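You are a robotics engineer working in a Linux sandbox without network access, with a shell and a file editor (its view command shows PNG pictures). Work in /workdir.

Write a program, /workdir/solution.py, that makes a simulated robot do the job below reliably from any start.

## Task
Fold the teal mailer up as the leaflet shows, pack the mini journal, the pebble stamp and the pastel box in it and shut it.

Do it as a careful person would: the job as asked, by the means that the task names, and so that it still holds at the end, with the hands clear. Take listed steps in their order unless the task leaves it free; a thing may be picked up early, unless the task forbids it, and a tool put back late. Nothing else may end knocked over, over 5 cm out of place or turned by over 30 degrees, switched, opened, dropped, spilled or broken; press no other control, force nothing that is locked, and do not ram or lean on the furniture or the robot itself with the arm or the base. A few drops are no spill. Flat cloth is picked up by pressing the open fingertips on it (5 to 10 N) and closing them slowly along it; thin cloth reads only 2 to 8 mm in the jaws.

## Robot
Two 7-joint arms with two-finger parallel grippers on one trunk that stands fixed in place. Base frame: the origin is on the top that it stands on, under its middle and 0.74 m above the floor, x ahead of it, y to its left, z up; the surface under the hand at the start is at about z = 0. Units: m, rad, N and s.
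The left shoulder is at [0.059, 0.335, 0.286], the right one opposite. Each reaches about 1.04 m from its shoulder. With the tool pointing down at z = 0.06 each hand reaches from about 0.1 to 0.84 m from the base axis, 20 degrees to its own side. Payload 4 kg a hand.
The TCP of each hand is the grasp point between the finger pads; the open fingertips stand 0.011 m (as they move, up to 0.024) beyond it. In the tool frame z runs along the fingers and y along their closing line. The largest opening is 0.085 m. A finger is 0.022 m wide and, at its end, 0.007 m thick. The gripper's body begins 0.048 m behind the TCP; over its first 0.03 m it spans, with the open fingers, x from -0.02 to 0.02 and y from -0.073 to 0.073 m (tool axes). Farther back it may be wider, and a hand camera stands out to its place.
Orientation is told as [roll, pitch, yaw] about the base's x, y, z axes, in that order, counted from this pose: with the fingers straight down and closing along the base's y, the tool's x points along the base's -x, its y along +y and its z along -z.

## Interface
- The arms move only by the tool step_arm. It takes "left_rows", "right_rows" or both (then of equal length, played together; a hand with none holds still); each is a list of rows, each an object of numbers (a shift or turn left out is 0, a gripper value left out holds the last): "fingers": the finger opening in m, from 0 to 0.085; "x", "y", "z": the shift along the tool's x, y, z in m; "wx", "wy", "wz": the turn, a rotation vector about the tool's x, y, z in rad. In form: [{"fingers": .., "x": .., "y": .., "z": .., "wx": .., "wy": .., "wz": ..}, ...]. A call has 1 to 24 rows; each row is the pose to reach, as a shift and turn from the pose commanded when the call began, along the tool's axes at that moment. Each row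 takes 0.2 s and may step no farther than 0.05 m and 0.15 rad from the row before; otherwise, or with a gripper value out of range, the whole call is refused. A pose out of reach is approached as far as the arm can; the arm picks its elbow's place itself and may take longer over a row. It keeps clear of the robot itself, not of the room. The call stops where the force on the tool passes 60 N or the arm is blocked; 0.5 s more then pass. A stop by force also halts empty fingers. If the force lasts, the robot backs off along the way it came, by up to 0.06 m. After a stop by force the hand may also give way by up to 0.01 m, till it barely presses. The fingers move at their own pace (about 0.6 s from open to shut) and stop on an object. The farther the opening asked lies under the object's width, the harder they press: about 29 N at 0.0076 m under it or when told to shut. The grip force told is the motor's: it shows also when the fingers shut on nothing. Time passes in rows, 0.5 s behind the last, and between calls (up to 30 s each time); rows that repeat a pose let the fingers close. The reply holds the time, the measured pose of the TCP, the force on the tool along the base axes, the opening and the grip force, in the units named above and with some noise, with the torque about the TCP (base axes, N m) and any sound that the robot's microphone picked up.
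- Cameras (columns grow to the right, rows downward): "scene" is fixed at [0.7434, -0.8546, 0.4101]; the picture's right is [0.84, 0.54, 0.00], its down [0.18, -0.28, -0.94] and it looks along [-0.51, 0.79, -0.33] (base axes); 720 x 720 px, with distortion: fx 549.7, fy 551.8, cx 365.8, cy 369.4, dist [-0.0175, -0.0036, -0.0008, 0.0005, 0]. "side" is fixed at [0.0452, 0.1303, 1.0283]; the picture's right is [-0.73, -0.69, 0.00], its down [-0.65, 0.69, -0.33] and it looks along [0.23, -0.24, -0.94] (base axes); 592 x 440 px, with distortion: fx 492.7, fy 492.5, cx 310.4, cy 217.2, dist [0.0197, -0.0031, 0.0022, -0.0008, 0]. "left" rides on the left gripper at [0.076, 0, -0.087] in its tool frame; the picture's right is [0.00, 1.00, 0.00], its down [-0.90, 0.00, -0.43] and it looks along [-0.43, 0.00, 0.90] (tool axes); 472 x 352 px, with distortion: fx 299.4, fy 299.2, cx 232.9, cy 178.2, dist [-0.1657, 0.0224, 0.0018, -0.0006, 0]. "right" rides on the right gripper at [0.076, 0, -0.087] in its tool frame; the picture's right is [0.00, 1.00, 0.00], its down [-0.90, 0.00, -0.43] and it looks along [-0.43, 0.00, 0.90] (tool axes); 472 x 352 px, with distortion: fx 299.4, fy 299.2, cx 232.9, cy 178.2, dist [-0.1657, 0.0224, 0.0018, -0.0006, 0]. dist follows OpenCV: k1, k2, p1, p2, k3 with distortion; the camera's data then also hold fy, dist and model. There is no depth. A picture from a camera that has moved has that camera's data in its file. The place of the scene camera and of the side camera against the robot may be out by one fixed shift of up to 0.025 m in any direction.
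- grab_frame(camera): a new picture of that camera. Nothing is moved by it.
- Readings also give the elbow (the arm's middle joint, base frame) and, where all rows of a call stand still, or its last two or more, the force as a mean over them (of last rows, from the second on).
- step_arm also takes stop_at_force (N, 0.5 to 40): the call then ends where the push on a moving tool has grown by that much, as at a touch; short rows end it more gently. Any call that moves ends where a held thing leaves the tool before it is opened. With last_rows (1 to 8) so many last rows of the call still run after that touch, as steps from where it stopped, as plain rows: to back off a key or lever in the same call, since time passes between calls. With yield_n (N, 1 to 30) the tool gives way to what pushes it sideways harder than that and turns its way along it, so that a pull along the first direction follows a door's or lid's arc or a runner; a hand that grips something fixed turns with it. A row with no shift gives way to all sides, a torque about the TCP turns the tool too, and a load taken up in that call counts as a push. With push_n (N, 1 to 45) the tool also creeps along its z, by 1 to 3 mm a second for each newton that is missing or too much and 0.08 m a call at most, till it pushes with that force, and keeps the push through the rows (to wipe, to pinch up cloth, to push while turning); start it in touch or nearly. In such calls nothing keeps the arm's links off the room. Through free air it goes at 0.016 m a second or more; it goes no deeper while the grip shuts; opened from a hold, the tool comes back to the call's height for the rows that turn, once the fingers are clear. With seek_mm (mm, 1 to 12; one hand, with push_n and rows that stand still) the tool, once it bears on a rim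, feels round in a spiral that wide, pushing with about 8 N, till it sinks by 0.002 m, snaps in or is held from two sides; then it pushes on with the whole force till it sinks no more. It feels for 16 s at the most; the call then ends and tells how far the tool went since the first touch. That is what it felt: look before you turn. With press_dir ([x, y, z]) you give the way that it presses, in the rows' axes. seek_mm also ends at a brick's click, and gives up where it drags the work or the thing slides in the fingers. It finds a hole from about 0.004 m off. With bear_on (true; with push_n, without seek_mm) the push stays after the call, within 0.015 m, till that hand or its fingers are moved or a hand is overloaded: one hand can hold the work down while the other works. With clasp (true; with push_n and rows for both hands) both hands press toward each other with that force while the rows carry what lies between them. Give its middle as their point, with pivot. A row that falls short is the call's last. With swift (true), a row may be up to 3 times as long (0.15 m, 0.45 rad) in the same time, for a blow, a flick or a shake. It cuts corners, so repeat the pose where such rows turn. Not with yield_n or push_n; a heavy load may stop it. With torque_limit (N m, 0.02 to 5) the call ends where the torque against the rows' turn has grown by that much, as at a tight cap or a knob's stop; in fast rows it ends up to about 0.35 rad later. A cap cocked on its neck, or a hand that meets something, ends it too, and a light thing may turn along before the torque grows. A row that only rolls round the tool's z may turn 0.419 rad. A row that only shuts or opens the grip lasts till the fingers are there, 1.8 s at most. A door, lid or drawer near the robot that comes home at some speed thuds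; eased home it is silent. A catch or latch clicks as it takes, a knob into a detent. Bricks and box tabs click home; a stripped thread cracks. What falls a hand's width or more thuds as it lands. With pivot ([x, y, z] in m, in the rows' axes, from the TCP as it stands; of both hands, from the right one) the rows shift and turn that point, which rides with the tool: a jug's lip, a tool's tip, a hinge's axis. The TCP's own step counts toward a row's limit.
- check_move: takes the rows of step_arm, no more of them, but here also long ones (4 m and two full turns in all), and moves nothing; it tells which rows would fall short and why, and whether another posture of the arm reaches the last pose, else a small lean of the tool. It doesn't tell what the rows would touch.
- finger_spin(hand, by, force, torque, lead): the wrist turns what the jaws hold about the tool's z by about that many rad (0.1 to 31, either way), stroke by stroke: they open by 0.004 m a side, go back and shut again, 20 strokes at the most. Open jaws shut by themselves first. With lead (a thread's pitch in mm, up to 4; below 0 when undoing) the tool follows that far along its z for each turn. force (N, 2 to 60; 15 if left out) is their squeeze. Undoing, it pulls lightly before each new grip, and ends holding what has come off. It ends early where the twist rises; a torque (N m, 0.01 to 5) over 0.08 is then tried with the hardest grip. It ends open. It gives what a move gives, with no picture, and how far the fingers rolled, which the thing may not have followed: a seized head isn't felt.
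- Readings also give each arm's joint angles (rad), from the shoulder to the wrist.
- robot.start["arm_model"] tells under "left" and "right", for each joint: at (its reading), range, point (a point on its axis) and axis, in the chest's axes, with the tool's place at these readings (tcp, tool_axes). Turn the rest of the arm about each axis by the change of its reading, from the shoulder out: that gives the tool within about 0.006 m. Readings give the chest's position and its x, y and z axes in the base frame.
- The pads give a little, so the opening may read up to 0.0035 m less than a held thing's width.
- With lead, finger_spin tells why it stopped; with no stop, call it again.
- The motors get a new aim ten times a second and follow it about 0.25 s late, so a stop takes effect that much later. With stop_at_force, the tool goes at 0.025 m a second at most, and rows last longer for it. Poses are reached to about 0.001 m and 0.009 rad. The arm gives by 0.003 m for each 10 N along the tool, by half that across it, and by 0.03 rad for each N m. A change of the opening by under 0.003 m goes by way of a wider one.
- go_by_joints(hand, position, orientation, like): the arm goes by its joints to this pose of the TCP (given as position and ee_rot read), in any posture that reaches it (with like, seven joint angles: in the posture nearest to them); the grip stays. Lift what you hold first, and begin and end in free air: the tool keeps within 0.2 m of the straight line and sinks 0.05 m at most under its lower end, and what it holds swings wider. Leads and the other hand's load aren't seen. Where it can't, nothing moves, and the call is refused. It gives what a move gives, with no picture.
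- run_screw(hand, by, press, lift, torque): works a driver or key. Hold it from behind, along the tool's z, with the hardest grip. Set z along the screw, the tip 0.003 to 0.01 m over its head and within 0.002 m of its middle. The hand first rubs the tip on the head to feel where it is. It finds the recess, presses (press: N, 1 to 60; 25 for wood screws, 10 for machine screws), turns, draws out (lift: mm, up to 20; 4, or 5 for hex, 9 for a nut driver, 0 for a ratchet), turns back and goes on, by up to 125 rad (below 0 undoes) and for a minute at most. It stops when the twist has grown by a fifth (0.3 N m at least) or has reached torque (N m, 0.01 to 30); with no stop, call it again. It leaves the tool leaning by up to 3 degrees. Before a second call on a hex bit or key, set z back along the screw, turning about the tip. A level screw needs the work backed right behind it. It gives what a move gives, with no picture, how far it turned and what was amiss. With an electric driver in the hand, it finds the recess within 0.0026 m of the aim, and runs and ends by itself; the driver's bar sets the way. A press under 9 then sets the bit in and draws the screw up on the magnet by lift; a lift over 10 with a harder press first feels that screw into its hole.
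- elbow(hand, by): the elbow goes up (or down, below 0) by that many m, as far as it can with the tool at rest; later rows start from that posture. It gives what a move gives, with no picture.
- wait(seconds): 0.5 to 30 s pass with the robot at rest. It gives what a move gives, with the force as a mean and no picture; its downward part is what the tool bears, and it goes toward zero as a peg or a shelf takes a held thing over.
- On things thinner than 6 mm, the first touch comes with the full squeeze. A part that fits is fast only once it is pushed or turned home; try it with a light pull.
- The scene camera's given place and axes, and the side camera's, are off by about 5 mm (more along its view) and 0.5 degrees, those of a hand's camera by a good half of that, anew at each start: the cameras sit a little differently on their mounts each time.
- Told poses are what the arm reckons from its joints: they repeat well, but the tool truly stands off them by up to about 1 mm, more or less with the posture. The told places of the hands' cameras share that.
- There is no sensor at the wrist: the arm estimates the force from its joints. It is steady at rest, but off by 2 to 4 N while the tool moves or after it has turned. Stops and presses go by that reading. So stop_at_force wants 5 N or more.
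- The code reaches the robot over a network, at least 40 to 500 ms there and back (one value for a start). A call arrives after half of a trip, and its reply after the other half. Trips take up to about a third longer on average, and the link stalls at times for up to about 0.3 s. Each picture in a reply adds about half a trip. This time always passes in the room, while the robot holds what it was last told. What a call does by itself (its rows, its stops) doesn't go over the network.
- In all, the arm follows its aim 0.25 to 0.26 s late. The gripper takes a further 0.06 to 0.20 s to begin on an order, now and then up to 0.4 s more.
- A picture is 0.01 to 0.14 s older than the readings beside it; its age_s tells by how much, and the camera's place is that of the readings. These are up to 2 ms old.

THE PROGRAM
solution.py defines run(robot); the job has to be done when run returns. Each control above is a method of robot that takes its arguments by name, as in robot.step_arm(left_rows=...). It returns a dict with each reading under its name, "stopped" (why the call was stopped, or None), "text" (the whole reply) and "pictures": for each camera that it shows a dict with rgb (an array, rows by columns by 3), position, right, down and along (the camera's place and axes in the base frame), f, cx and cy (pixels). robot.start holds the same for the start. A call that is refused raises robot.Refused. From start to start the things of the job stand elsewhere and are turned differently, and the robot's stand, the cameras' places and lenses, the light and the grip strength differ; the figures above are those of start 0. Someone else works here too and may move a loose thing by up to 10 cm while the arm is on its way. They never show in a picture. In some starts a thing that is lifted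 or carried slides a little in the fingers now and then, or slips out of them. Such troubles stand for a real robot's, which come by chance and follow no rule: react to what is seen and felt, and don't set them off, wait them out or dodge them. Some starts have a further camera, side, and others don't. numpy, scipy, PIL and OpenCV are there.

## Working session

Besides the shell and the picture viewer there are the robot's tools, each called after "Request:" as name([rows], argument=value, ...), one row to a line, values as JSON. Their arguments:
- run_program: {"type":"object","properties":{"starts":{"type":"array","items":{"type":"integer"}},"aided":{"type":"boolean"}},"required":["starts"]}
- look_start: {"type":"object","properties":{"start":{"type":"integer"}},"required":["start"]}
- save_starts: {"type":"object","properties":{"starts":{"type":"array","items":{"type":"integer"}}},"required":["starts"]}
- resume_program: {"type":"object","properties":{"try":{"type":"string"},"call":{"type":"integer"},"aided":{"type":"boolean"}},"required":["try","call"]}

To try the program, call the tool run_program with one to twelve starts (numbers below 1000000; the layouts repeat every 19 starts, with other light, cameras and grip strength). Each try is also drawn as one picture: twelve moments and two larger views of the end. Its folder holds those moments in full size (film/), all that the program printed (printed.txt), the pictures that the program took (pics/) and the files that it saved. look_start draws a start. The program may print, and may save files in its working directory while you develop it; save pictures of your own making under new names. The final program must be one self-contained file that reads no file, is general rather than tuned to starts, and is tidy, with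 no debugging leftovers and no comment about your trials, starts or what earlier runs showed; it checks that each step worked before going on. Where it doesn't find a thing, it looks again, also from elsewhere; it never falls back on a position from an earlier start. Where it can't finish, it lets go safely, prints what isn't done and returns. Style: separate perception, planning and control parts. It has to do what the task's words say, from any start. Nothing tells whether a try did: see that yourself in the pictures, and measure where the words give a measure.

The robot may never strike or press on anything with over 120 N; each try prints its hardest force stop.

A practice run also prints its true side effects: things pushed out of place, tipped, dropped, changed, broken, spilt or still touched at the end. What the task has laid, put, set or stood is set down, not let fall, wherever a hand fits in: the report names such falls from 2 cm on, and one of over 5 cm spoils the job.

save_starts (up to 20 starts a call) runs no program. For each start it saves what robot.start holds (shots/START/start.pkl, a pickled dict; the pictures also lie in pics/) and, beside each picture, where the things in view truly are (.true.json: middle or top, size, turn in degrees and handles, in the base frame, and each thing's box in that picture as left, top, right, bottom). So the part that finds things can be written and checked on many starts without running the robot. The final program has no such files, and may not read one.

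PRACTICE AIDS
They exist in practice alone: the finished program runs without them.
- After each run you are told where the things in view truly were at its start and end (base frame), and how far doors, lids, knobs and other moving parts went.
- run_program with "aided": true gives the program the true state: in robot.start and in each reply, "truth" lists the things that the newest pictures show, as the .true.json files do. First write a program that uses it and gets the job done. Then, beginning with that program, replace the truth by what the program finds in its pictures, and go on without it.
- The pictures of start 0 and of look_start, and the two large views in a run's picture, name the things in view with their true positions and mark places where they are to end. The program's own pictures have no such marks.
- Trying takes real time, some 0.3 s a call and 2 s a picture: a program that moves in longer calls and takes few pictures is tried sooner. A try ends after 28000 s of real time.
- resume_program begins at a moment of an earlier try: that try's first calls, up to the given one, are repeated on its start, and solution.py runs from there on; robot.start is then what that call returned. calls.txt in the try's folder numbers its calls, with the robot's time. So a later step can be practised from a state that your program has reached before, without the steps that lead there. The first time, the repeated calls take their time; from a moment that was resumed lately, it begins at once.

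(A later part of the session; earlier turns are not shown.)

```bash
cd /workdir && cat src/d_strokes.py
```

```text
# ======================================================================
# Planning: the strokes, in the mailer frame
# ======================================================================

HOLD_FORCE = 36.0
CREASE_FORCE = 38.0
CREASE_DWELL = 9.0
SLOW = 8.0


@dataclass
class Key:
    """A pose on a stroke.

    `pace` is the length of the rows that lead to it. With `feel` a touch on the way there ends the stroke.
    With `push` the hand goes toward it only till it presses with that force.
    """
    tcp: np.ndarray
    tool: np.ndarray
    opening: float = 0.0
    pace: float = 0.02
    dwell: float = 0.0
    feel: bool = False
    push: float = 0.0
    mark: str = None

    def placed(self, place):
        origin, axes = frame_of(place)
        return replace(self, tcp=origin + axes @ self.tcp, tool=axes @ self.tool)


@dataclass
class Step:
    """One fold: ways to hold the card down, ways to make the stroke, and the angles it leaves.

    The first of these angles may fall short by `shortfall`; `mishap` gives the angles of a fold gone wrong,
    and `sound` is heard when it succeeds. With `in_line` the stroke pushes hard along X and would turn
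    the card unless it is held in line with that push.
    """
    name: str
    holds: list
    strokes: list
    leaves: dict
    shortfall: float = 22.0
    workers: tuple = HANDS
    in_line: bool = False
    mishap: dict = None
    sound: str = ""


def key(point, tool, opening=0.0, contact=(0, 0), pace=20.0, **more):
    """The pose that puts a place on the fingertips (`contact`, along the tool's x and y) at a point."""
    tcp = np.asarray(point, float) - tool @ [*contact, fingertip_lead(opening)]
    return Key(tcp * MM, tool, opening * MM, pace * MM, **more)


def variants(stroke, *fixed, **choices):
    return [stroke(*fixed, **dict(zip(choices, values))) for values in itertools.product(*choices.values())]


def way_out(keys, stop):
    """Keys that lead out of a stroke from where it stopped: backward, unless its work lies behind it."""
    offsets = np.array([np.append(k.tcp - stop.tcp, k.opening - stop.opening) for k in keys])
    passed = np.argmin(norm(offsets[:-1]) + norm(offsets[1:]) - norm(np.diff(offsets, axis=0))) + 1
    way = keys[passed + 1:] if any(k.dwell >= 1 for k in keys[:passed]) else keys[:passed][::-1]
    return [Key(k.tcp, k.tool, k.opening, SLOW * MM) for k in way if not k.push]


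def lower_side(axis):
    return -np.sign(round(axis[2], 3))


def hold(spot, toward, tilt, height=CARD, depth=28.0):
    """Press the shut fingers on the card. They lean only along their stiff direction."""
    tool = lean(heading(toward), tilt) @ upright(heading(toward))
    contact = (FINGER_HALF_WIDTH * lower_side(tool[:, 0]), 0)
    point = np.append(spot, height)
    return [key(point - 90 * tool[:, 2], tool, 0, contact), key(point + 6 * Z, tool, 0, contact),
            key(point - 7 * Z, tool, 0, contact, 5), key(point - depth * Z, tool, 0, contact, push=HOLD_FORCE)]


def side_wall_holds():
    return [hold((15, 112 * s), 90 * s, 25, WALL - 3, 17) for s in SIDES]


def pinch(point, tool):
    """Come down over an upright panel and shut the fingers on it."""
    point = np.asarray(point, float)
    return [key(point - 70 * tool[:, 2], tool, 60), key(point, tool, 60), key(point, tool, 0, dwell=0.8)]


def take_handle(crease, outward, splay, along, sway, flip):
    """Pinch a raised panel on a crease across X. The jaws draw it upright from `splay` mm farther out."""
    def at(out, z, opening, **more):
        return key([crease + out * outward, along, z], lean(Y, sway) @ upright(Y * flip), opening, **more)

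    return [at(13, 95, 80), at(13, 30, 80), at(2 + splay, 30, 25, pace=5), at(0, 30, 0, pace=4, dwell=0.8)]


def drop_handle(keys):
    return [replace(keys[-2], dwell=0.6), keys[1], keys[0]]


def square_front_wall(sway, flip):
    """Pinch the front wall upright, since folding its ears has pushed it outward."""
    keys = take_handle(HALF_DEPTH, 1, 0, 0, sway, flip)
    return keys + [replace(keys[-1], dwell=3)] + drop_handle(keys)


def square_back_wall(side, tilt):
    """Pull the back wall upright by one of its ears."""
    keys = pinch([-22, (EAR_CREASE + CARD / 2) * side, 25], lean(X, tilt) @ upright(X))
    pivot, turn = np.array([-HALF_DEPTH, 0, CARD / 2]) * MM, lean(X, 13)
    pulled = Key(pivot + turn @ (keys[-1].tcp - pivot), turn @ keys[-1].tool, pace=3 * MM, dwell=3)
    return keys + [pulled, replace(pulled, opening=keys[0].opening, dwell=0.6), keys[0]]


def handles(folds):
    """Ways to take hold of the mailer in order to slide it."""
    for name, crease, outward in (("front wall", HALF_DEPTH, 1), ("tuck flap", -HALF_DEPTH - WALL - LID, -1)):
        if folds.get(name, 0) > 35:
            splay = 20 if folds[name] < 70 else 0
            return variants(take_handle, crease, outward, splay, along=(40, -40), sway=(0, -20, 20), flip=(1, -1))
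    return []


def pinch_side_wall(side, tilt):
    return pinch([22, (SIDE_CREASE - WALL_TOP / 2) * side, 38], lean(X, tilt) @ upright(X))


class Edge:
    """Poses of the side of the shut fingers against a panel whose crease lies `crease` mm out."""

    def __init__(self, outward, crease, along, sway, flip):
        self.outward, self.crease, self.along, self.sway, self.flip = outward, crease, along, sway, flip

    def at(self, out, z, tilt=0.0, **more):
        across = np.cross(Z, self.outward)
        tool = lean(self.outward, tilt) @ lean(across, self.sway) @ upright(self.outward * self.flip)
        contact = (-FINGER_HALF_WIDTH * self.flip, FINGER_THICKNESS * lower_side(tool[:, 1]))
        return key(self.outward * (self.crease + out) + across * self.along + Z * z, tool, 0, contact, **more)

    def bend(self, radius, angle, tilt=0.0, **more):
        out, z = polar(radius, angle) + polar(CARD / 2, angle - 90)
        return self.at(out, CARD / 2 + z, tilt, **more)

    def prise(self, length, bite=11.0):
        """Push against the edge of a flat panel and lift it by friction."""
        keys = [self.at(length + 7, 40), self.at(length + 7, 4), self.at(length + 6, -1.5, pace=SLOW),
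                self.at(length - bite, -3.2, pace=SLOW, mark="in")]
        for angle in np.linspace(0, 55, 9)[1:]:
            out, z = polar(length - bite, angle) + polar(CARD, angle - 90)
            keys.append(self.at(out, CARD / 2 + z))
        keys[-1].mark = "lift"
        return keys

    def overbend(self, depth, tilt):
        """Bend a raised wall nearly flat, pressing down to a height of `depth`, and let the crease set."""
        return ([self.bend(52, angle, tilt) for angle in (85, 100, 115, 128, 140)]
                + [self.at(-44, 20, tilt, pace=SLOW), self.at(-45, depth, tilt, push=CREASE_FORCE, dwell=CREASE_DWELL)]
                + [self.bend(53, angle, tilt) for angle in (145, 125, 100)])


def prise_flap(outward, crease, length, along, sway, flip):
    """Lift a flat panel and bend it enough to stay half up."""
    edge = Edge(outward, crease, along, sway, flip)
    return (edge.prise(length) + [edge.bend(length - 11, angle) for angle in (68, 85, 100)]
            + [edge.bend(length - 11, 110, dwell=1), edge.at(10, length - 4), edge.at(length, length),
               edge.at(length, 85)])


def crease_front_wall(along, sway, tilt, flip):
    edge = Edge(X, HALF_DEPTH, along, sway, flip)
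    way_in = [edge.at(65, 90, tilt), edge.at(62, 30, tilt), edge.at(22, 42, tilt)]
    return way_in + edge.overbend(12, tilt) + [edge.at(25, 52, tilt), edge.at(50, 90, tilt)]


def raise_back_wall(along, sway, flip):
    """Pinch the tuck flap and pull the lid and the back wall up by it."""
    def at(out, z, opening=0, tilt=0, **more):
        tool = lean(X, tilt) @ lean(Y, sway) @ upright(Y * flip)
        return key([-HALF_DEPTH - out, along, z], tool, opening, **more)

    def arc(angle, opening=0, tilt=0, stretch=0, up=28.5, **more):
        out, z = polar(WALL + LID + stretch, angle) + polar(up, 90 + tilt)
        return at(out, z + CARD / 2, opening, tilt, **more)

    return ([at(186, 75, 80), at(186, 30, 80), at(175, 30, 25, pace=5), arc(0, dwell=0.6, mark="pinch")]
            + [arc(angle, stretch=min(5, angle / 10)) for angle in np.arange(12.5, 100, 12.5)]
            + [arc(100, stretch=5, dwell=5, mark="up"), arc(85, stretch=2), arc(70), arc(55, tilt=10),
               arc(40, tilt=25, mark="re"), arc(45, 60, dwell=0.5), arc(45, 60, up=80)])


def crease_back_wall(along, sway, tilt):
    """Push the lid upright from behind and overbend the back wall; the holding hand bends the lid back.

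    The hand comes down far out, where the gripper's body can't catch on the tuck flap's edge.
    """
    edge = Edge(-X, HALF_DEPTH, along, sway, 1)
    way_in = [(206, 100, 0), (203, 10, 6), (110, 12, 12), (45, 28, tilt), (23, 45, tilt)]
    retreat = [(23, 40, tilt), (63, 20, tilt), (155, 20, 0), (165, 100, 0)]
    return [edge.at(*pose) for pose in way_in] + edge.overbend(2, tilt) + [edge.at(*pose) for pose in retreat]


def fold_ear(end, side):
    """Sweep an ear inwards from far out, since overbending its wall has splayed it.

    At a back ear the hand also has to lean clear of the lid's wing.
    """
    wide, sway = (25, 0) if end > 0 else (42, 7)

    def at(x, y, z, tilt, sway=0, **more):
        return key([x * end, y * side, z], lean(X, sway) @ lean(Y * side, tilt) @ upright(X), **more)

    def bend(angle, radius=38, tilt=25, sway=sway, **more):
        normal = polar(1, angle)
        standoff = CARD / 2 + np.abs(normal) @ [FINGER_HALF_WIDTH, FINGER_THICKNESS + 1]
        x, y = [HALF_DEPTH + CARD / 2, EAR_CREASE] + polar(radius, angle + 90) + standoff * normal
        return at(x, y, 13, tilt, sway, **more)

    return [at(122, 195, 75, wide), at(122, 130, 13, wide), at(92, 134, 13, wide), bend(0, 44, wide, 0, mark="b"),
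            bend(30, 44, wide, 0), bend(60, 38, (wide + 25) / 2), bend(90), bend(120), bend(138),
            bend(156, dwell=CREASE_DWELL, mark="over"), bend(120), at(24, 110, 13, 25, sway), at(24, 135, 13, 25, sway),
            at(20, 160, 70, 25)]


def prise_inner_wall(side, along, sway):
    edge = Edge(Y * side, SIDE_CREASE + WALL + WALL_TOP / 2, -along * side, sway, 1)
    return (edge.prise(INNER_WALL + WALL_TOP / 2) + [edge.bend(52, 68, 5), edge.bend(52, 88, 15)]
            + [edge.bend(52, 106, 25, dwell=4, mark="over"), edge.at(13, 58, 20), edge.at(60, 56, 10), edge.at(60, 85, 10)])


def raise_outer_wall(side, sway):
    """Pinch the inner wall and pull the outer wall up by it."""
    tool = lean(X, sway) @ upright(X)

    def at(y, z, opening, **more):
        return key([0, y * side, z], tool, opening, **more)

    def arc(angle, opening=0, **more):
        out, z = polar(WALL, angle) + polar(WALL_TOP, (angle + 90) / 2)
        return at(SIDE_CREASE + out, z + 29.5, opening, **more)

    return ([at(184, 80, 80), at(184, 26, 80), at(168, 34, 25, pace=5), arc(0, dwell=0.6, mark="pinch")]
            + [arc(angle) for angle in range(15, 90, 15)]
            + [arc(93, dwell=4, mark="up"), arc(75), arc(60), arc(60, 50), at(135, 135, 50)])


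def iron_wall_top(side):
    """Lay the inner wall over the ears and press the narrow wall top flat, which would otherwise not bend."""
    edge = Edge(Y * side, SIDE_CREASE, 0, 0, 1)
    return [edge.at(95, 125), edge.at(85, 72), edge.at(45, 80), edge.at(10, 90), edge.at(-14, 88),
            edge.at(-17, 70, pace=SLOW), edge.at(-27, 58, pace=4), edge.at(-28, 42, push=34, dwell=CREASE_DWELL), edge.at(-20, 75, pace=SLOW),
            edge.at(10, 95), edge.at(70, 110)]


def roll_inner_wall(side, sway):
    """One finger rolls the inner wall over the ears; then the jaws squeeze the double wall till its tabs click."""
    def at(y, z, tilt, opening, finger, **more):
        tool = lean(Y * side, tilt) @ lean(X, sway) @ upright(X)
        return key([0, y * side, z], tool, opening, (0, finger * np.sign(tool[1, 1] * side) * opening / 2), **more)

    return [at(195, 90, 30, 50, 1), at(150, 38, 35, 55, 1), at(118, 48, 32, 55, 1), at(98, 52, 28, 50, 1),
            at(98, 50, 12, 44, 1), at(99, 46, 0, 37, 1), at(99, 12, 0, 31, 1, pace=SLOW, dwell=0.4, mark="j"),
            at(99, 14, 0, 20, 1), at(95, 18, 0, 3, 0, pace=1, dwell=1, mark="shut"), at(95, 10, 0, 7, 0, pace=2, dwell=0.6, mark="k"),
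            at(95, 6, 0, 10, 0, pace=2, dwell=1, mark="l"), at(95, 6, 0, 14, 0, dwell=0.6, mark="m"),
            at(95, 10, 0, 40, 0, dwell=0.6), at(95, 80, 0, 40, 0), at(93, 80, 0, 0, 0, dwell=0.6, mark="free"), at(93, 70, 0, 0, 0),
            at(93, 44, 0, 0, 0, push=30, dwell=4), at(93, 70, 0, 0, 0, pace=SLOW), at(100, 110, 0, 0, 0)]


def fold_wing(side, flip):
    """Push the wing forward until the lid stands, then slide the jaws over the lid and the wing."""
    tool = lean(Y * side, 45) @ upright(Y * side * flip)

    def at(back, front, y, z, **more):
        return key([(back + front) / 2, y * side, z], tool, front - back, **more)

    return [at(-140, -140, 195, 125), at(-135, -135, 120, 86), at(-90, -90, 120, 104), at(-52, -52, 118, 116),
            at(-48, -38, 108, 122, mark="c"), at(-90, -38, 102, 124, mark="d"), at(-90, -36, 74, 124, mark="e"), at(-66, -34, 70, 124),
            at(-60, -33, 56, 124, mark="g"), at(-59, -39, 55, 124, dwell=CREASE_DWELL, mark="over"), at(-66, -22, 66, 124),
            at(-78, -20, 90, 126), at(-78, -20, 140, 160)]


def on_tuck(lid, tuck, along, off=0.0):
    """X and Z of a point `along` the tuck flap and `off` its outside, at the given lid and flap angles."""
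    hinge = np.array([-HALF_DEPTH - CARD / 2, WALL + CARD / 2])
    return hinge + polar(LID, 90 - lid) + polar(along, 90 - lid - tuck) + polar(off, 180 - lid - tuck)


def fold_tuck(along, sway, flip):
    """Pinch the tuck flap and fold it forward, which also leans the lid back out of the way."""
    def at(x, z, tilt, opening, **more):
        return key([x, along, z], lean(X, tilt) @ lean(Y, sway) @ upright(Y * flip), opening, **more)

    return ([at(-68, 250, 0, 80), at(-68, 205, 0, 80), at(*on_tuck(-5, 5, 30), 0, 0, pace=5, dwell=0.6, mark="pinch")]
            + [at(*on_tuck(-70 * t, 105 * t, 30), 35 * t, 0) for t in (0.25, 0.5, 0.75)]
            + [at(*on_tuck(-70, 105, 30), 35, 0, dwell=5, mark="over"), at(*on_tuck(-55, 80, 30), 25, 0),
               at(*on_tuck(-38, 58, 30), 20, 0, mark="bent"), at(*on_tuck(-38, 58, 30), 20, 50, dwell=0.4), at(*on_tuck(-38, 58, 80), 20, 50)])


def shut_lid(along, sway, flip):
    """One finger curls the tuck flap in behind the front wall; the other presses the lid home."""
    def at(x, z, tilt, opening, finger, **more):
        tool = lean(X, tilt) @ lean(Y, sway) @ upright(Y * flip)
        return key([x, along, z], tool, opening, (0, finger * np.sign(tool[0, 1]) * opening / 2), **more)

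    curl = ((-35, 58, 0, 0), (-15, 58, 0, 0), (0, 60, 0, 20), (20, 64, 0, 55), (40, 74, 5, 68), (52, 88, 12, 68), (57, 100, 16, 65), (61, 109, 18, 60),
            (66, 109, 20, 58), (71, 107, 20, 58))
    return ([at(-185, 230, 0, 0, 0), at(-175, 160, 0, 0, 0)]
            + [at(*on_tuck(lid, tuck, 36, CARD / 2), tilt, opening, 1, mark=f"L{lid}" if lid > 30 or lid == -15 else None) for lid, tuck, tilt, opening in curl]
            + [at(-3, 76, 10, 70, -1, mark="down"), at(10, 69, 0, 70, -1), at(25, 61, 0, 60, -1, dwell=CREASE_DWELL, mark="press"),
               at(25, 130, 0, 60, -1)])


def folding_steps():
    both, sways = (1, -1), (0, -15, 15)

    def holds(spots, towards, tilts):
        return variants(hold, tilt=tilts, toward=towards, spot=spots)

    def between_walls(y, towards):
        return [hold([0, y] - polar(11 + 0.9 * tilt, toward), toward, tilt) for toward in towards for tilt in (12, 25)]

    beside = [hold((-25, 150 * s), toward * s, tilt) for s in SIDES for toward in (60, 90) for tilt in (10, 25)]
    steps = [
        Step("prise the front wall", holds([(-28, -55), (-28, 55), (-28, 0)], (90, 270, 135, 225, 180), (15, 30)),
             variants(prise_flap, X, HALF_DEPTH, WALL, along=(35, -35, 70, -70), sway=sways, flip=both),
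             {"front wall": 52}, in_line=True),
        Step("prise the tuck flap", holds([(-140, -45), (-140, 45), (-140, 0)], (-90, 90, -45, 45, 0), (15, 30)),
             variants(prise_flap, -X, HALF_DEPTH + WALL + LID, TUCK, along=(30, -30, 48, -48), sway=sways, flip=both),
             {"tuck flap": 52}, in_line=True),
        Step("raise the back wall", holds([(20, -60), (20, 60)], (-90, -45, 0, 45, 90), (18,)),
             variants(raise_back_wall, along=(30, -30), sway=sways, flip=both), {"back wall": 46, "tuck flap": 21}, 15),
        Step("crease the back wall", holds([(24, -55), (24, 55)], (0,), (22,)),
             variants(crease_back_wall, along=(45, -45), sway=sways, tilt=(20,)),
             {"back wall": 90, "lid": -34, "tuck flap": 17, "left back ear": -44, "right back ear": -44}, 7,
             mishap={"back wall": 34, "lid": 80, "tuck flap": -35, "left back ear": 0, "right back ear": 0}),
        Step("crease the front wall", beside,
             variants(crease_front_wall, along=(35, -35), sway=sways, tilt=(0, 15), flip=both),
             {"front wall": 91, "left front ear": -27, "right front ear": -27}, 7),
    ]
    floor = {s: between_walls(-55 * s, (-90 * s, -45 * s, 0)) for s in SIDES}
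    for s, side in SIDES.items():
        for e, end in ((1, "front"), (-1, "back")):
            steps.append(Step(f"fold the {side} {end} ear", floor[s], [fold_ear(e, s)], {f"{side} {end} ear": 88}))
    steps.append(Step("square the back wall", None, variants(square_back_wall, side=SIDES, tilt=(0, 15)),
                      {"back wall": 88}, 8))
    for s, side in reversed(SIDES.items()):
        steps += [
            Step(f"prise the {side} inner wall", holds([(10, 128 * s)], towards=(-90 * s,), tilts=(14,)),
                 variants(prise_inner_wall, s, along=(0,), sway=sways), {f"{side} inner wall": 55}),
            Step(f"raise the {side} outer wall", floor[s], variants(raise_outer_wall, s, sway=(0, 12)),
                 {f"{side} outer wall": 50, f"{side} inner wall": 28}),
            Step(f"iron the {side} wall top", floor[s], [iron_wall_top(s)], {f"{side} wall top": 50}),
            Step(f"roll the {side} inner wall", floor[s], variants(roll_inner_wall, s, sway=(0, 12)),
                 {f"{side} outer wall": 90, f"{side} wall top": 90, f"{side} inner wall": 90},
                 mishap={f"{side} outer wall": 50, f"{side} wall top": 48, f"{side} inner wall": 65}, sound="click"),
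        ]
    steps.append(Step("square the front wall", None, variants(square_front_wall, sway=sways, flip=both),
                      {"front wall": 90}, 10))
    for s, side in SIDES.items():
        steps.append(Step(f"fold the {side} lid wing", holds([(-5, -14 * s)], towards=(0,), tilts=(0,)),
                          variants(fold_wing, s, flip=(1,)), {f"{side} lid wing": 92, "lid": -13}))
    steps.append(Step("fold the tuck flap", variants(pinch_side_wall, side=SIDES, tilt=(15,)),
                      variants(fold_tuck, along=(40, -40), sway=sways, flip=both), {"tuck flap": 57, "lid": -35}))
    return steps


def shutting_step():
    return Step("shut the lid", side_wall_holds(), variants(shut_lid, along=(0,), sway=(0, -15, 15), flip=(1, -1)),
                {"lid": 90, "tuck flap": 90}, 8)


GRIP_DEPTH = 10.0
PACKING_X = -4.0
ENTRY_X = 25.0
PACKING_HALF_LENGTH = 76.5
SET_DOWN_Y = 21.0
CARRY_HEIGHTS = (30.0, 82.0)


def on_thing(thing, tilt, foot, slack, spot=(0, 0), **more):
    """The jaws round a thing whose foot is at a height, `slack` wider than the thing, the camera towards X."""
    return key([*spot, foot + thing.height - GRIP_DEPTH], lean(X, tilt) @ upright(X), thing.width + slack, **more)


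def gripping(thing, tilt, foot, spot=(0, 0), **more):
    return replace(on_thing(thing, tilt, foot, 0, spot, **more), opening=(thing.width - 13) * MM)


def pick_up(thing, tilt, level):
    return [on_thing(thing, tilt, 90, WIDE_OPEN - thing.width), on_thing(thing, tilt, 70, 26),
            on_thing(thing, tilt, level + 2, 26, pace=5, feel=True), gripping(thing, tilt, level, dwell=1.0)]


def put_in(thing, tilt, spot):
    """Bring a thing in from the front, clear of the lid's wings, and lower it till it touches."""
    high = CARRY_HEIGHTS[1]
    return [gripping(thing, tilt, high, (ENTRY_X, spot[1])), gripping(thing, tilt, high - 6, spot, pace=SLOW),
            gripping(thing, tilt, 16, spot, pace=5, feel=True), gripping(thing, tilt, CARD - 6, spot, pace=2, feel=True)]


def packing_step(thing, y, hand, tilt):
    return Step(f"pack the {thing.name}", None, [put_in(thing, tilt, (PACKING_X, y))], {}, workers=(hand,))


def footprint(thing, place):
    """The lowest and the highest X and Y (mm) of a thing at a place in the mailer frame."""
    corners = to_world(place, thing.corners())[:, :2] / MM
    return np.array([corners.min(0), corners.max(0)])


def set_down_y(packed, side):
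    """Where to lower a thing: into the widest gap between those packed, but near the middle, where the hand fits."""
    spans = sorted(tuple(footprint(thing, place)[:, 1]) for thing, place in packed.items())
    gaps = np.r_[-PACKING_HALF_LENGTH, np.ravel(spans), PACKING_HALF_LENGTH].reshape(-1, 2)
    return np.clip(gaps[np.diff(gaps).argmax()].mean() + side * SET_DOWN_Y, -SET_DOWN_Y, SET_DOWN_Y)


def push_aside(thing, place, side):
    """Push a thing along the mailer's floor to its side, stopping short of where the lid's wing comes down."""
    def at(y, z, **more):
        return key([np.clip(place[0] / MM, -15, 15), y * side, z], upright(X), **more)

    behind = min(footprint(thing, place)[:, 1] * side) - FINGER_THICKNESS - 5
    crosswise = abs(np.cos(place[2])) > 0.7
    end = PACKING_HALF_LENGTH - (thing.length if crosswise else thing.width) - FINGER_THICKNESS
    return [at(0, 130), at(behind, 50), at(behind, 15, pace=3, feel=True), at(end, 15, pace=5, dwell=0.4),
            at(end - 6, 17, pace=SLOW), at(10, 50), at(0, 130)]


def pushing_step(thing, place, side, held):
    return Step(f"push the {thing.name} aside", side_wall_holds() if held else None, [push_aside(thing, place, side)], {})


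def overhang(thing, place):
    """How far (mm) a thing reaches beyond the packing space, toward where a wing of the lid comes down."""
    return np.abs(footprint(thing, place)[:, 1]).max() - PACKING_HALF_LENGTH


def draw_in(thing, place):
    """Press lightly on a thing that lies too far out and draw it back into the packing space."""
    side, top = np.sign(place[1]), CARD + thing.height

    def at(y, z, **more):
        return key([np.clip(place[0] / MM, -15, 15), y * side, z], lean(-Y * side, 7) @ upright(X), **more)

    start = abs(place[1]) / MM - thing.width / 4
    end = start - overhang(thing, place) - 1
    return [at(20, 130), at(start, 60), at(start, top + 5, pace=SLOW), at(start, top - 2.5, pace=2, dwell=0.4),
            at(end, top - 2.5, pace=2, dwell=0.4), at(end, top + 10, pace=4), at(20, 130)]


def drawing_step(thing, place):
    return Step(f"draw the {thing.name} in", side_wall_holds(), [draw_in(thing, place)], {})


def lies_inside(place):
    return np.all(np.abs(place[:2]) < np.array([HALF_DEPTH, SIDE_CREASE]) * MM)


def lies_aside(thing, place, side):
    return side * place[1] / MM > PACKING_HALF_LENGTH - thing.width / 2 - 6
```

```bash
cd /workdir && cat src/e_planner.py src/g_hands.py
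```

```text
# ======================================================================
# Planning: which hand, which posture, and where the mailer should lie
# ======================================================================

SWIVELS = np.radians([0.0, -35.0, 35.0])
AMPLE = 0.03
ENOUGH = 0.015
WORKABLE = 0.008
HAND_ROOM = 0.11
UNFIT = -1000.0
JOINT_WEIGHTS = np.array([1, 1, 1, 1, 0.6, 0.6, 0.3])
PLACE_WEIGHTS = np.array([6, 6, 1.5])


def distance_to_rod(points, start, end, radius):
    start, span = np.float32(start), np.float32(np.subtract(end, start))
    offset = points - start
    return norm(offset - np.clip(offset @ span / (span @ span), 0, 1)[..., None] * span) - radius


def telling_poses(strokes, count=6):
    """The first and the last pose of each stroke and the few that lie farthest apart."""
    marks = np.array([np.r_[k.tcp, k.tcp - 0.3 * k.tool[:, 2]] for k in strokes[0]])
    chosen = [0, len(marks) - 1]
    while len(chosen) < min(count, len(marks)):
        chosen.append(norm(marks[:, None] - marks[chosen]).min(1).argmax())
    keys = [[stroke[i] for i in sorted(chosen)] for stroke in strokes]
    return np.array([[k.tcp for k in row] for row in keys]), np.array([[k.tool for k in row] for row in keys])


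def shortest_free_path(nodes, weights, room_at, wanted):
    """A chain of nodes from the first to the second that keeps the wanted room, save close to these two; or None."""
    room = np.minimum(room_at(nodes), wanted)
    useful = np.union1d([0, 1], np.flatnonzero(room >= wanted))
    nodes, room = nodes[useful], room[useful]
    lengths = cdist(nodes * weights, nodes * weights)

    @functools.cache
    def free(a, b):
        shares = np.linspace(0, 1, 10 + int(25 * lengths[a, b]))
        growth = 2 * wanted * lengths[a, b] * shares
        needed = np.minimum(wanted, np.minimum(room[a] + growth, room[b] + growth[::-1]))
        return np.all(room_at(nodes[a] + np.outer(shares, nodes[b] - nodes[a])) >= needed - 0.004)

    linked = lengths <= np.sort(lengths)[:, :15][:, -1:]
    linked[:2, :120] = True
    graph = sparse.csr_matrix((lengths + 0.4) * (linked | linked.T))
    for _ in range(400):
        previous, path = dijkstra(graph, indices=1, return_predecessors=True)[1], [0]
        if previous[0] < 0:
            break
        while path[-1] != 1 and free(path[-1], previous[path[-1]]):
            path.append(previous[path[-1]])
        if path[-1] == 1:
            return nodes[straightened(path, free)[1:]]
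        graph[path[-1], previous[path[-1]]] = graph[previous[path[-1]], path[-1]] = np.inf
    return None


def straightened(path, free):
    """A path without the nodes that it can do without."""
    kept = path[:1]
    while kept[-1] != path[-1]:
        kept.append(next(node for node in reversed(path) if free(kept[-1], node)))
    return kept


def roomiest_path(nodes, weights, room_at):
    """A free path with ample room if there is one, else with just enough; or None."""
    for wanted in (AMPLE, ENOUGH, ENOUGH / 2):
        path = shortest_free_path(nodes, weights, room_at, wanted)
        if path is not None:
            return path
    return None


def in_batches(function, places, size):
    """A function of many places, worked out for a few at a time to spare memory."""
    return np.concatenate([[], *(function(places[first:first + size]) for first in range(0, len(places), size))])


def places_between(start, goal, count):
    """The start, the goal and places scattered about the line between them."""
    chance = np.random.default_rng()
    between = start + chance.random((count, 1)) * (goal - start) + chance.normal(0, [0.08, 0.08, 0.4], (count, 3))
    return np.vstack([start, goal, between])


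def in_small_steps(places):
    legs = [np.linspace(a, b, 2 + int(10 * norm((b - a) * PLACE_WEIGHTS)))[1:] for a, b in zip(places, places[1:])]
    return np.vstack([places[0], *legs])


@dataclass
class Move:
    """A stroke given to a hand, with the joint angles to begin it from."""
    hand: str
    keys: list
    joints: np.ndarray


class Planner:
    """Rates strokes by their margin: the least room (m) to any limit or obstacle."""

    def __init__(self, arms, room):
        self.arms, self.room = arms, room

    def clearance(self, hand, balls):
        gaps = self.room.clearance(balls)
        gaps[..., 2:] = np.minimum(gaps[..., 2:], balls[..., 2:, 2] + AMPLE)
        for rod in STAND:
            gaps = np.minimum(gaps, distance_to_rod(balls, *rod))
        for owner, arm in self.arms.items():
            last = -4 if owner == hand else None
            base = distance_to_rod(balls[..., :last, :], arm.shoulder * [1, 1, 0], arm.shoulder, BASE_RADIUS)
            gaps[..., :last] = np.minimum(gaps[..., :last], base)
        return (gaps - ARM_RADII).min(-1)

    def options(self, hand, strokes, places, exact):
        """The best few (stroke, swivel) at each place: margins, stroke numbers, first joint angles, balls.

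        A stroke that ends pressing down needs the table under it.
        With `exact` there is one place, and the strokes are rehearsed there.
        """
        tcp, tool = telling_poses(strokes)
        origin, axes = frame_of(places)
        tcp = origin[:, None, None, None] + np.einsum("pij,vkj->pvki", axes, tcp)[:, :, None]
        tool = (axes[:, None, None] @ tool)[:, :, None]
        joints, balls, room = self.arms[hand].postures(tcp, tool, SWIVELS[:, None])
        margin = np.minimum(room, self.clearance(hand, balls)).min(-1)
        margin -= np.abs(np.diff(joints, axis=3)).max((3, 4)) > 2.0
        if strokes[0][-1].push:
            margin = np.minimum(margin, self.room.support(tcp[..., -1, :]) + AMPLE)
        reluctance = 0.003 * np.abs(SWIVELS) + 0.002 * np.linspace(0, 1, len(strokes))[:, None]
        margin = (np.minimum(margin, AMPLE + 0.01 * margin) - reluctance).reshape(len(places), -1)
        best = np.argsort(-margin, axis=1, kind="stable")[:, :32 if exact else 12]
        pick = (np.arange(len(places))[:, None], *np.divmod(best, len(SWIVELS)))
        margin, numbers, joints, balls = np.take_along_axis(margin, best, 1), pick[1], joints[pick][:, :, 0], balls[pick]
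        if exact:
            rehearsals = [self.rehearse(Move(hand, [k.placed(places[0]) for k in strokes[number]], first))
                          for number, first in zip(numbers[0], joints[0])]
            margin = np.minimum(margin, [room for room, _ in rehearsals])
            balls = np.array([[along for _, along in rehearsals]])
        return margin, numbers, joints, balls

    def pairings(self, step, places, exact):
        """For each place, the best margin of a step and the moves of the holding and the working hand."""
        found = [(-1.0, None, None)] * len(places)
        levers = np.subtract.outer([keys[-1].tcp[1] for keys in step.holds or []],
                                   [keys[0].tcp[1] for keys in step.strokes])
        steadiness = AMPLE - 0.17 * np.abs(levers) * step.in_line
        for worker in step.workers:
            works, stroke, work_joints, work_balls = self.options(worker, step.strokes, places, exact)
            if not step.holds:
                for p, w in enumerate(works.argmax(1)):
                    if works[p, w] > found[p][0]:
                        found[p] = (works[p, w], None, Move(worker, step.strokes[stroke[p, w]], work_joints[p, w]))
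                continue
            hopeful = np.flatnonzero(works.max(1) > -AMPLE)
            if not len(hopeful):
                continue
            holds, grip, hold_joints, hold_balls = self.options(other(worker), step.holds, places[hopeful], exact)
            for n, p in enumerate(hopeful):
                working = np.swapaxes(work_balls[p], 0, 1)
                gaps = np.min([gap_between_arms(hold_balls[n, :, -1], pose) for pose in working]
                              + [gap_between_arms(hold_balls[n, :, 0], pose) for pose in working[[0, -1]]], axis=0)
                gaps = np.minimum(gaps, steadiness[np.ix_(grip[n], stroke[p])])
                margins = np.minimum(np.minimum(holds[n][:, None], works[p]), gaps)
                h, w = np.unravel_index((margins + 0.05 * (holds[n][:, None] + works[p])).argmax(), margins.shape)
                if margins[h, w] > found[p][0]:
                    found[p] = (margins[h, w], Move(other(worker), step.holds[grip[n, h]], hold_joints[n, h]),
                                Move(worker, step.strokes[stroke[p, w]], work_joints[p, w]))
        return found

    def card_clearance(self, places, card, may_slide_under):
        """Room round the card at each place. Flat card fits under the robot's feet."""
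        points = to_world(places, card).astype(np.float32)
        feet = [(arm.shoulder * [1, 1, 0], arm.shoulder, BASE_RADIUS) for arm in self.arms.values()]
        to_robot = np.min([distance_to_rod(points, *rod) for rod in STAND + feet], axis=0)
        to_robot[..., may_slide_under & (card[:, 2] < 0.005)] = 1
        return np.minimum(to_robot, self.room.clearance(points)).min(-1)

    def standing(self, places, folds):
        """Margin of the mailer itself at each place; its floor has to be on the table."""
        card, borne = card_points(folds), self.room.support(to_world(places, panel_corners("floor"))).min(-1)
        return np.minimum(in_batches(lambda some: self.card_clearance(some, card, True), places, 200), borne + ENOUGH)

    def rate(self, step, folds, places, exact=False):
        """As `pairings`, minding also that the panels which the step moves are free."""
        stages = np.array([card_points(folds | {name: (1 - t) * folds.get(name, 0) + t * angle
                                                for name, angle in step.leaves.items()}) for t in (0, 0.5, 1)])
        travel = norm(stages[2] - stages[0])
        swept = np.concatenate(stages[:, travel >= min(0.004, travel.max())])
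        free = self.card_clearance(places, swept, False) + ENOUGH
        return [(min(margin, room), *moves) for (margin, *moves), room in zip(self.pairings(step, places, exact), free)]

    def merits(self, steps, folds, places, things):
        """How well places suit the steps: how many they serve for, with what margin, how far from edge and things.

        A place that doesn't serve for the first step gets that step's margin, added to UNFIT.
        Places behind the robot's feet lose merit, since raised walls would shut the mailer in there.
        """
        served, margin = np.zeros(len(places)), np.full(len(places), AMPLE)
        alive, state = np.arange(len(places)), dict(folds)
        for number, step in enumerate(steps):
            if not len(alive):
                break
            margins = np.array([found[0] for found in self.rate(step, state, places[alive])])
            counted = (margins > ENOUGH) | (number == 0)
            margin[alive[counted]] = np.minimum(margin[alive], margins)[counted]
            credit = np.where(margins > ENOUGH, 1, np.interp(margins, (-AMPLE, ENOUGH), (0, 0.6)))
            served[alive] += credit * (2 if number < 3 else 1)
            alive = alive[margins > ENOUGH]
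            state |= step.leaves
        elbow_room = cKDTree(things[:, :2]).query(to_world(places, card_points(state))[..., :2])[0].min(-1)
        ease = 60 * margin + 10 * np.minimum(elbow_room, HAND_ROOM) + 20 * np.minimum(self.room.to_edge(places), 0.13)
        return np.where(margin > WORKABLE, served + ease, UNFIT + 100 * margin) + 50 * np.minimum(places[:, 0] - 0.06, 0)

    def good_places(self, steps, folds, place, things):
        """Places where the first of the steps can be made, the best first."""
        chance = np.random.default_rng()
        centres, tried = place[None], []
        for count, width in ((700, 0.35), (140, 0.04), (50, 0.03), (30, 0.015)):
            places = chance.normal(chance.choice(centres, 40 * count), width * np.array([1, 1, 3.6]))
            places = places[self.room.support(places * [1, 1, 0]) > HALF_DEPTH * MM][:12 * count]
            places = places[self.standing(places, folds) > ENOUGH][:count]
            if len(places):
                scores = in_batches(lambda some: self.merits(steps, folds, some, things), places, 70)
                scores -= 0.5 * norm((places - place) * PLACE_WEIGHTS)
                tried = sorted(tried + list(zip(scores, places)), key=lambda pair: -pair[0])
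                centres = np.array([at for _, at in tried[:5 + count // 80]])
        return [at for score, at in tried if score > UNFIT / 2]

    def reach(self, hand, grip, places, rise=0.0):
        """Margins, joint angles and balls of an arm that holds a key's poses at each place, the other arm parked."""
        origin, axes = frame_of(places)
        tcp = origin + np.einsum("pij,...j->...pi", axes, grip.tcp) + np.multiply.outer(rise, Z)
        joints, balls, room = self.arms[hand].postures(tcp, axes @ grip.tool[..., None, :, :], np.zeros(1))
        parked = self.arms[other(hand)].shoulder
        to_parked = (distance_to_rod(balls, parked, parked + 0.3 * Z, BASE_RADIUS + ENOUGH) - ARM_RADII).min(-1)
        return np.min([room, self.clearance(hand, balls), to_parked], axis=0), joints, balls

    def track_to(self, folds, place, goal):
        """Places along which a hand can slide the mailer to a goal; none if there is no way."""
        grips = Key(*telling_poses(handles(folds), 2))

        def room_at(places):
            to_hold = np.max([self.reach(hand, grips, places)[0].min(1) for hand in HANDS], axis=(0, 1))
            return np.minimum(self.standing(places, folds), to_hold - 0.003)

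        nodes = places_between(place, goal, 4000)
        nodes = nodes[np.union1d([0, 1], np.flatnonzero(self.standing(nodes, folds) > ENOUGH / 2)[:800])]
        path = roomiest_path(nodes, PLACE_WEIGHTS, room_at)
        return [] if path is None else in_small_steps([place, *path])[1:]

    def track_for(self, steps, folds, place, things):
        """The track to the best place for the steps that the mailer can be slid to; none if there is no such place."""
        goals = self.good_places(steps, folds, place, things)
        while goals:
            workable = self.rate(steps[0], folds, goals[0][None], exact=True)[0][0] > WORKABLE
            if workable and len(track := self.track_to(folds, place, goals[0])):
                return track
            goals = [goal for goal in goals if norm((goal - goals[0]) * PLACE_WEIGHTS) > (0.7 if workable else 0.2)]
        return []

    def slide(self, folds, places):
        """The move that takes hold of the mailer to slide it farthest along the places, how far, and its balls."""
        ways = []
        for keys, hand in itertools.product(handles(folds), HANDS):
            margins, joints, _ = zip(*(self.reach(hand, k, places) for k in keys))
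            at_ends, jumps = np.min(margins, axis=0), np.abs(np.diff(joints[-1], axis=0)).max(1) > 2.0
            margin = np.minimum(np.minimum.accumulate(margins[-1] - np.r_[0, jumps]), np.minimum(at_ends, at_ends[0]))
            for least in (0.005, -0.003):
                last = max(np.flatnonzero(margin > least), default=0)
                ease = min(margin[last], AMPLE) - 0.1 * keys[0].tool[2, 2]
                ways.append((least, last, ease, Move(hand, keys, joints[0][0])))
        for least, last, _, move in sorted(ways, key=lambda way: way[:3], reverse=True):
            margin, balls = self.rehearse(replace(move, keys=[move.keys[-1].placed(at) for at in places[:last + 1]]))
            if last and margin > least - 0.005:
                return move, last, balls
        raise Setback("no hand can slide the mailer")

    def grips(self, thing, place):
        """Ways to pick up a thing, the best first: hand, tilt, the place as the grip counts it, joint angles."""
        found = []
        for hand, tilt, turn in itertools.product(HANDS, (0, 13, 26), (-np.pi / 2, np.pi / 2)):
            at = place + [0, 0, turn]
            margins, joints, _ = zip(*(self.reach(hand, k, at[None]) for k in pick_up(thing, tilt, 45)[:3:2]))
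            if np.min(margins) > 0:
                found.append((min(np.min(margins), 0.01) - 0.0003 * tilt, (hand, tilt, at, joints[0][0])))
        return [grip for _, grip in sorted(found, key=lambda pair: -pair[0])]

    def carry(self, hand, thing, tilt, place, goal, card):
        """Keys that carry a thing level from a place to a goal over the mailer; None if there is no way."""
        grip, tray, lid = gripping(thing, tilt, 0), cKDTree(card[:, :2]), cKDTree(card[card[:, 2] > 0.075])

        def heights(places):
            return np.interp(tray.query(places[:, :2])[0], (0.09, 0.15), CARRY_HEIGHTS[::-1]) * MM

        def room_at(places):
            margins, _, balls = self.reach(hand, grip, places, heights(places) + 0.02)
            rim = to_world(places, along_outline(thing.corners(), 0.015)[0]) + (heights(places)[:, None, None] + 0.01) * Z
            to_lid = np.minimum((lid.query(balls)[0] - ARM_RADII).min(-1), lid.query(rim)[0].min(-1))
            return np.min([margins, to_lid - 0.015, self.room.clearance(rim).min(-1)], axis=0)

        turn = wrap(goal[2] - place[2])
        for yaw in place[2] + np.array([turn, turn - np.sign(turn) * 2 * np.pi]):
            nodes = places_between(place, np.append(goal[:2], yaw), 600)
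            path = shortest_free_path(nodes, PLACE_WEIGHTS, room_at, ENOUGH)
            if path is not None:
                places = in_small_steps([place, *path])
                return [gripping(thing, tilt, foot / MM, pace=20).placed(at) for at, foot in zip(places, heights(places))]
        return None

    def viewpoints(self, hand, point, distance, card):
        """Free postures in which a hand's camera looks at a point, and the slant (degrees) of each view."""
        choices = [(0, 0)] + list(itertools.product((18, 36, 54), range(0, 360, 45)))
        slants, tools = [], []
        for (slant, bearing), side in itertools.product(choices, map(heading, range(0, 360, 30))):
            slants.append(slant)
            tools.append(lean(heading(bearing), slant) @ lean(-side, HAND_CAMERA_PITCH + 5) @ upright(side))
        slants, tools = np.array(slants), np.array(tools)
        backward = -rotation(-Y * np.radians(HAND_CAMERA_PITCH + 5))[:, 2]
        tcp = point + (distance / np.sqrt(np.cos(np.radians(slants))))[:, None] * (tools @ backward) - tools @ HAND_CAMERA
        joints, balls, room = self.arms[hand].postures(tcp, tools, np.zeros(1))
        gaps = np.minimum(self.clearance(hand, balls), (cKDTree(card).query(balls)[0] - ARM_RADII).min(-1))
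        free = (room > 0.01) & (gaps > 0.05)
        return joints[free], slants[free]

    def rehearse(self, move):
        """The margin of a move and the arm's balls at its keys, with the elbow drifting as the robot lets it."""
        arm, postures, reached = self.arms[move.hand], [move.joints], True
        for k in move.keys:
            joints = arm.track(postures[-1], k.tcp, k.tool) if reached else None
            reached = joints is not None
            postures.append(joints if reached else postures[-1])
        postures = np.array(postures[1:])
        balls, slack = arm.balls(postures), np.minimum(arm.high - postures, postures - arm.low).min()
        return min(0.15 * (slack - 0.03), self.clearance(move.hand, balls).min()) if reached else -1.0, balls

    def gap(self, postures):
        return gap_between_arms(*(self.arms[hand].balls(postures[hand])[None] for hand in HANDS))[0, 0]

    def route(self, hand, start, goal, other_joints, card):
        """Postures that lead a hand from `start` to `goal` in straight joint moves; None if there is no way."""
        arm = self.arms[hand]
        neighbour = self.arms[other(hand)].balls(other_joints)[None]
        tree = cKDTree(card)

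        def room_at(postures):
            balls = arm.balls(postures)
            to_card = (tree.query(balls, distance_upper_bound=0.12)[0] - ARM_RADII).min(-1)
            above_table = balls[:, 0, 2] - 0.035
            return np.min([self.clearance(hand, balls), gap_between_arms(balls, neighbour)[:, 0] - 0.01,
                           0.6 * to_card, above_table], axis=0)

        def way_up(joints):
            """Postures straight above one, and the number of the first that is in the open."""
            chain, (tcp, tool) = [joints], arm.forward(joints)[:2]
            for rise in (0.05, 0.1, 0.17, 0.25):
                if (joints := arm.track(chain[-1], tcp + rise * Z, tool)) is not None:
                    chain.append(joints)
            room = room_at(np.array(chain))
            return chain, np.argmax((room > ENOUGH) & (np.minimum.accumulate(room) > room[0] - 0.008))

        if norm(goal - start) < 0.05:
            return []
        (leaving, out), (arriving, down) = way_up(start), way_up(goal)
        nodes = np.array([leaving[out], arriving[down]] + leaving[out + 1:] + arriving[down + 1:])
        chance = np.random.default_rng()
        ends = nodes[chance.integers(len(nodes), size=(2, 400))]
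        spread = ends[0] + chance.random((400, 1)) * (ends[1] - ends[0]) + chance.normal(0, 0.3, (400, 7))
        spread[::2, 1] -= chance.random(200)
        nodes = np.vstack([nodes, np.clip(spread, arm.low + 0.1, arm.high - 0.1)])
        path = roomiest_path(nodes, JOINT_WEIGHTS, room_at)
        return None if path is None else leaving[1:out + 1] + list(path) + arriving[:down][::-1]


# ======================================================================
# Control: moving the two hands past each other
# ======================================================================

class Hands:
    """Brings the hands to the beginnings of their strokes without touching anything."""

    def __init__(self, rig, planner, world):
        self.rig, self.planner, self.world = rig, planner, world
        self.holding = None

    def hold(self, move):
        self.holding = replace(move, keys=[k.placed(self.world.mailer.place) for k in move.keys])
        self.rig.play(move.hand, self.holding.keys)
        if norm(self.rig.force(move.hand)) < move.keys[-1].push / 3:
            raise Setback("the card gives way under the holding hand")

    def work(self, hand, keys):
        """Make a stroke. If it breaks off, the hand leaves along it, so as not to catch on the card."""
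        try:
            if self.rig.play(hand, keys):
                raise Setback(f"the {hand} hand met something on its way")
        except Setback:
            with contextlib.suppress(Setback):
                if self.holding:
                    self.rig.play(self.holding.hand, self.holding.keys[-1:])
                self.rig.play(hand, way_out(keys, self.rig.aim[hand]))
            raise

    def release(self):
        """Open round a thing that has been set down, and draw the fingers off it."""
        hand, self.rig.loaded = self.rig.loaded, None
        tcp, tool = self.rig.pose(hand)
        opening = min(self.rig.opening(hand) + 0.005, WIDE_OPEN * MM)
        self.rig.play(hand, [Key(tcp, tool, opening, dwell=0.8), Key(tcp + 0.025 * Z, tool, opening, SLOW * MM),
                             Key(tcp + 0.12 * Z, tool, opening)])

    def let_go(self):
        if self.holding:
            move, self.holding = self.holding, None
            self.rig.play(move.hand, [replace(move.keys[1], pace=SLOW * MM, dwell=0.4), move.keys[0]])

    def back_off(self):
        """Let go of whatever the hands touch and lift them clear, the holding hand last."""
        if self.rig.loaded and self.rig.opening(self.rig.loaded) > self.rig.aim[self.rig.loaded].opening + 0.005:
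            with contextlib.suppress(Setback):
                self.rig.shift(self.rig.loaded, (0.02 - self.rig.pose(self.rig.loaded)[0][2]) * Z, pace=0.004, feel=True)
                self.release()
        self.rig.loaded = None
        for hand in sorted(HANDS, key=lambda hand: bool(self.holding and self.holding.hand == hand)):
            with contextlib.suppress(Setback):
                if self.holding and self.holding.hand == hand:
                    self.let_go()
                tcp, tool = self.rig.pose(hand)
                if norm(self.world.mailer.points() - tcp).min() < 0.06 or tcp[2] < 0.1:
                    if self.rig.opening(hand) > self.rig.aim[hand].opening + 0.002:
                        self.rig.open(hand, min(self.rig.opening(hand) + 0.012, WIDE_OPEN * MM))
                    self.rig.shift(hand, 0.05 * (Z - tool[:, 2]))

    def parking_postures(self, hand):
        """Postures in which an arm is drawn in and high above the table."""
        arm = self.rig.arms[hand]
        outward = np.sign(arm.shoulder[1])
        ways = np.array([heading(outward * angle) for angle in (0, 35, 70, -30, 105, -60)])
        joints, balls, room = arm.postures(arm.shoulder * [1, 1, 0] + 0.35 * ways + 0.36 * Z,
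                                           np.array([upright(way) for way in ways]), np.zeros(1))
        return joints[np.minimum(room + 0.02, self.planner.clearance(hand, balls)) > AMPLE]

    def park(self, hand, away_from, wanted=0.06):
        """Take an arm out of the way of the other one, whose coming postures are given as balls."""
        def gaps(postures):
            return np.minimum(gap_between_arms(self.rig.arms[hand].balls(postures), away_from).min(1), wanted)

        now, postures = self.rig.joints(hand), self.parking_postures(hand)
        if gaps(now[None])[0] < wanted:
            for joints in postures[np.argsort(0.002 * norm(postures - now) - gaps(postures))][:3]:
                with contextlib.suppress(Setback):
                    return self.bring({hand: joints})
            raise Setback(f"no way to park the {hand} hand")

    def withdraw(self):
        """Take both hands clear of the work."""
        self.back_off()
        for hand in HANDS:
            with contextlib.suppress(Setback):
                for joints in self.parking_postures(hand)[:1]:
                    self.bring({hand: joints})

    def bring(self, goals):
        """Move hands to postures, one after the other, parking one where it is in the way."""
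        legs = list(goals.items())
        orders = [legs, legs[::-1]][:len(legs)]
        for postures in itertools.zip_longest(*(self.parking_postures(other(hand)) for hand in goals)):
            for hand, joints in zip(goals, postures):
                if joints is not None:
                    orders.append([(other(hand), joints)] + sorted(legs, key=lambda leg: leg[0] != hand))
        card, now = self.world.mailer.points(), {hand: self.rig.joints(hand) for hand in HANDS}
        tight = min(ENOUGH, self.planner.gap(goals)) if len(goals) == 2 else ENOUGH
        for least_gap, order in itertools.product((AMPLE, tight), orders):
            at, moves = dict(now), []
            for hand, goal in order:
                if self.planner.gap(at | {hand: goal}) < least_gap:
                    break
                route = self.planner.route(hand, at[hand], goal, at[other(hand)], card)
                if route is None:
                    break
                at[hand] = goal
                moves += [(hand, joints) for joints in route]
            else:
                for hand, joints in moves:
                    if self.holding and self.holding.hand == hand:
                        self.let_go()
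                        return self.bring(goals)
                    self.rig.open(hand, 0.0)
                    self.rig.swing(hand, joints)
                return
        raise Setback("no free way for the hands")
```

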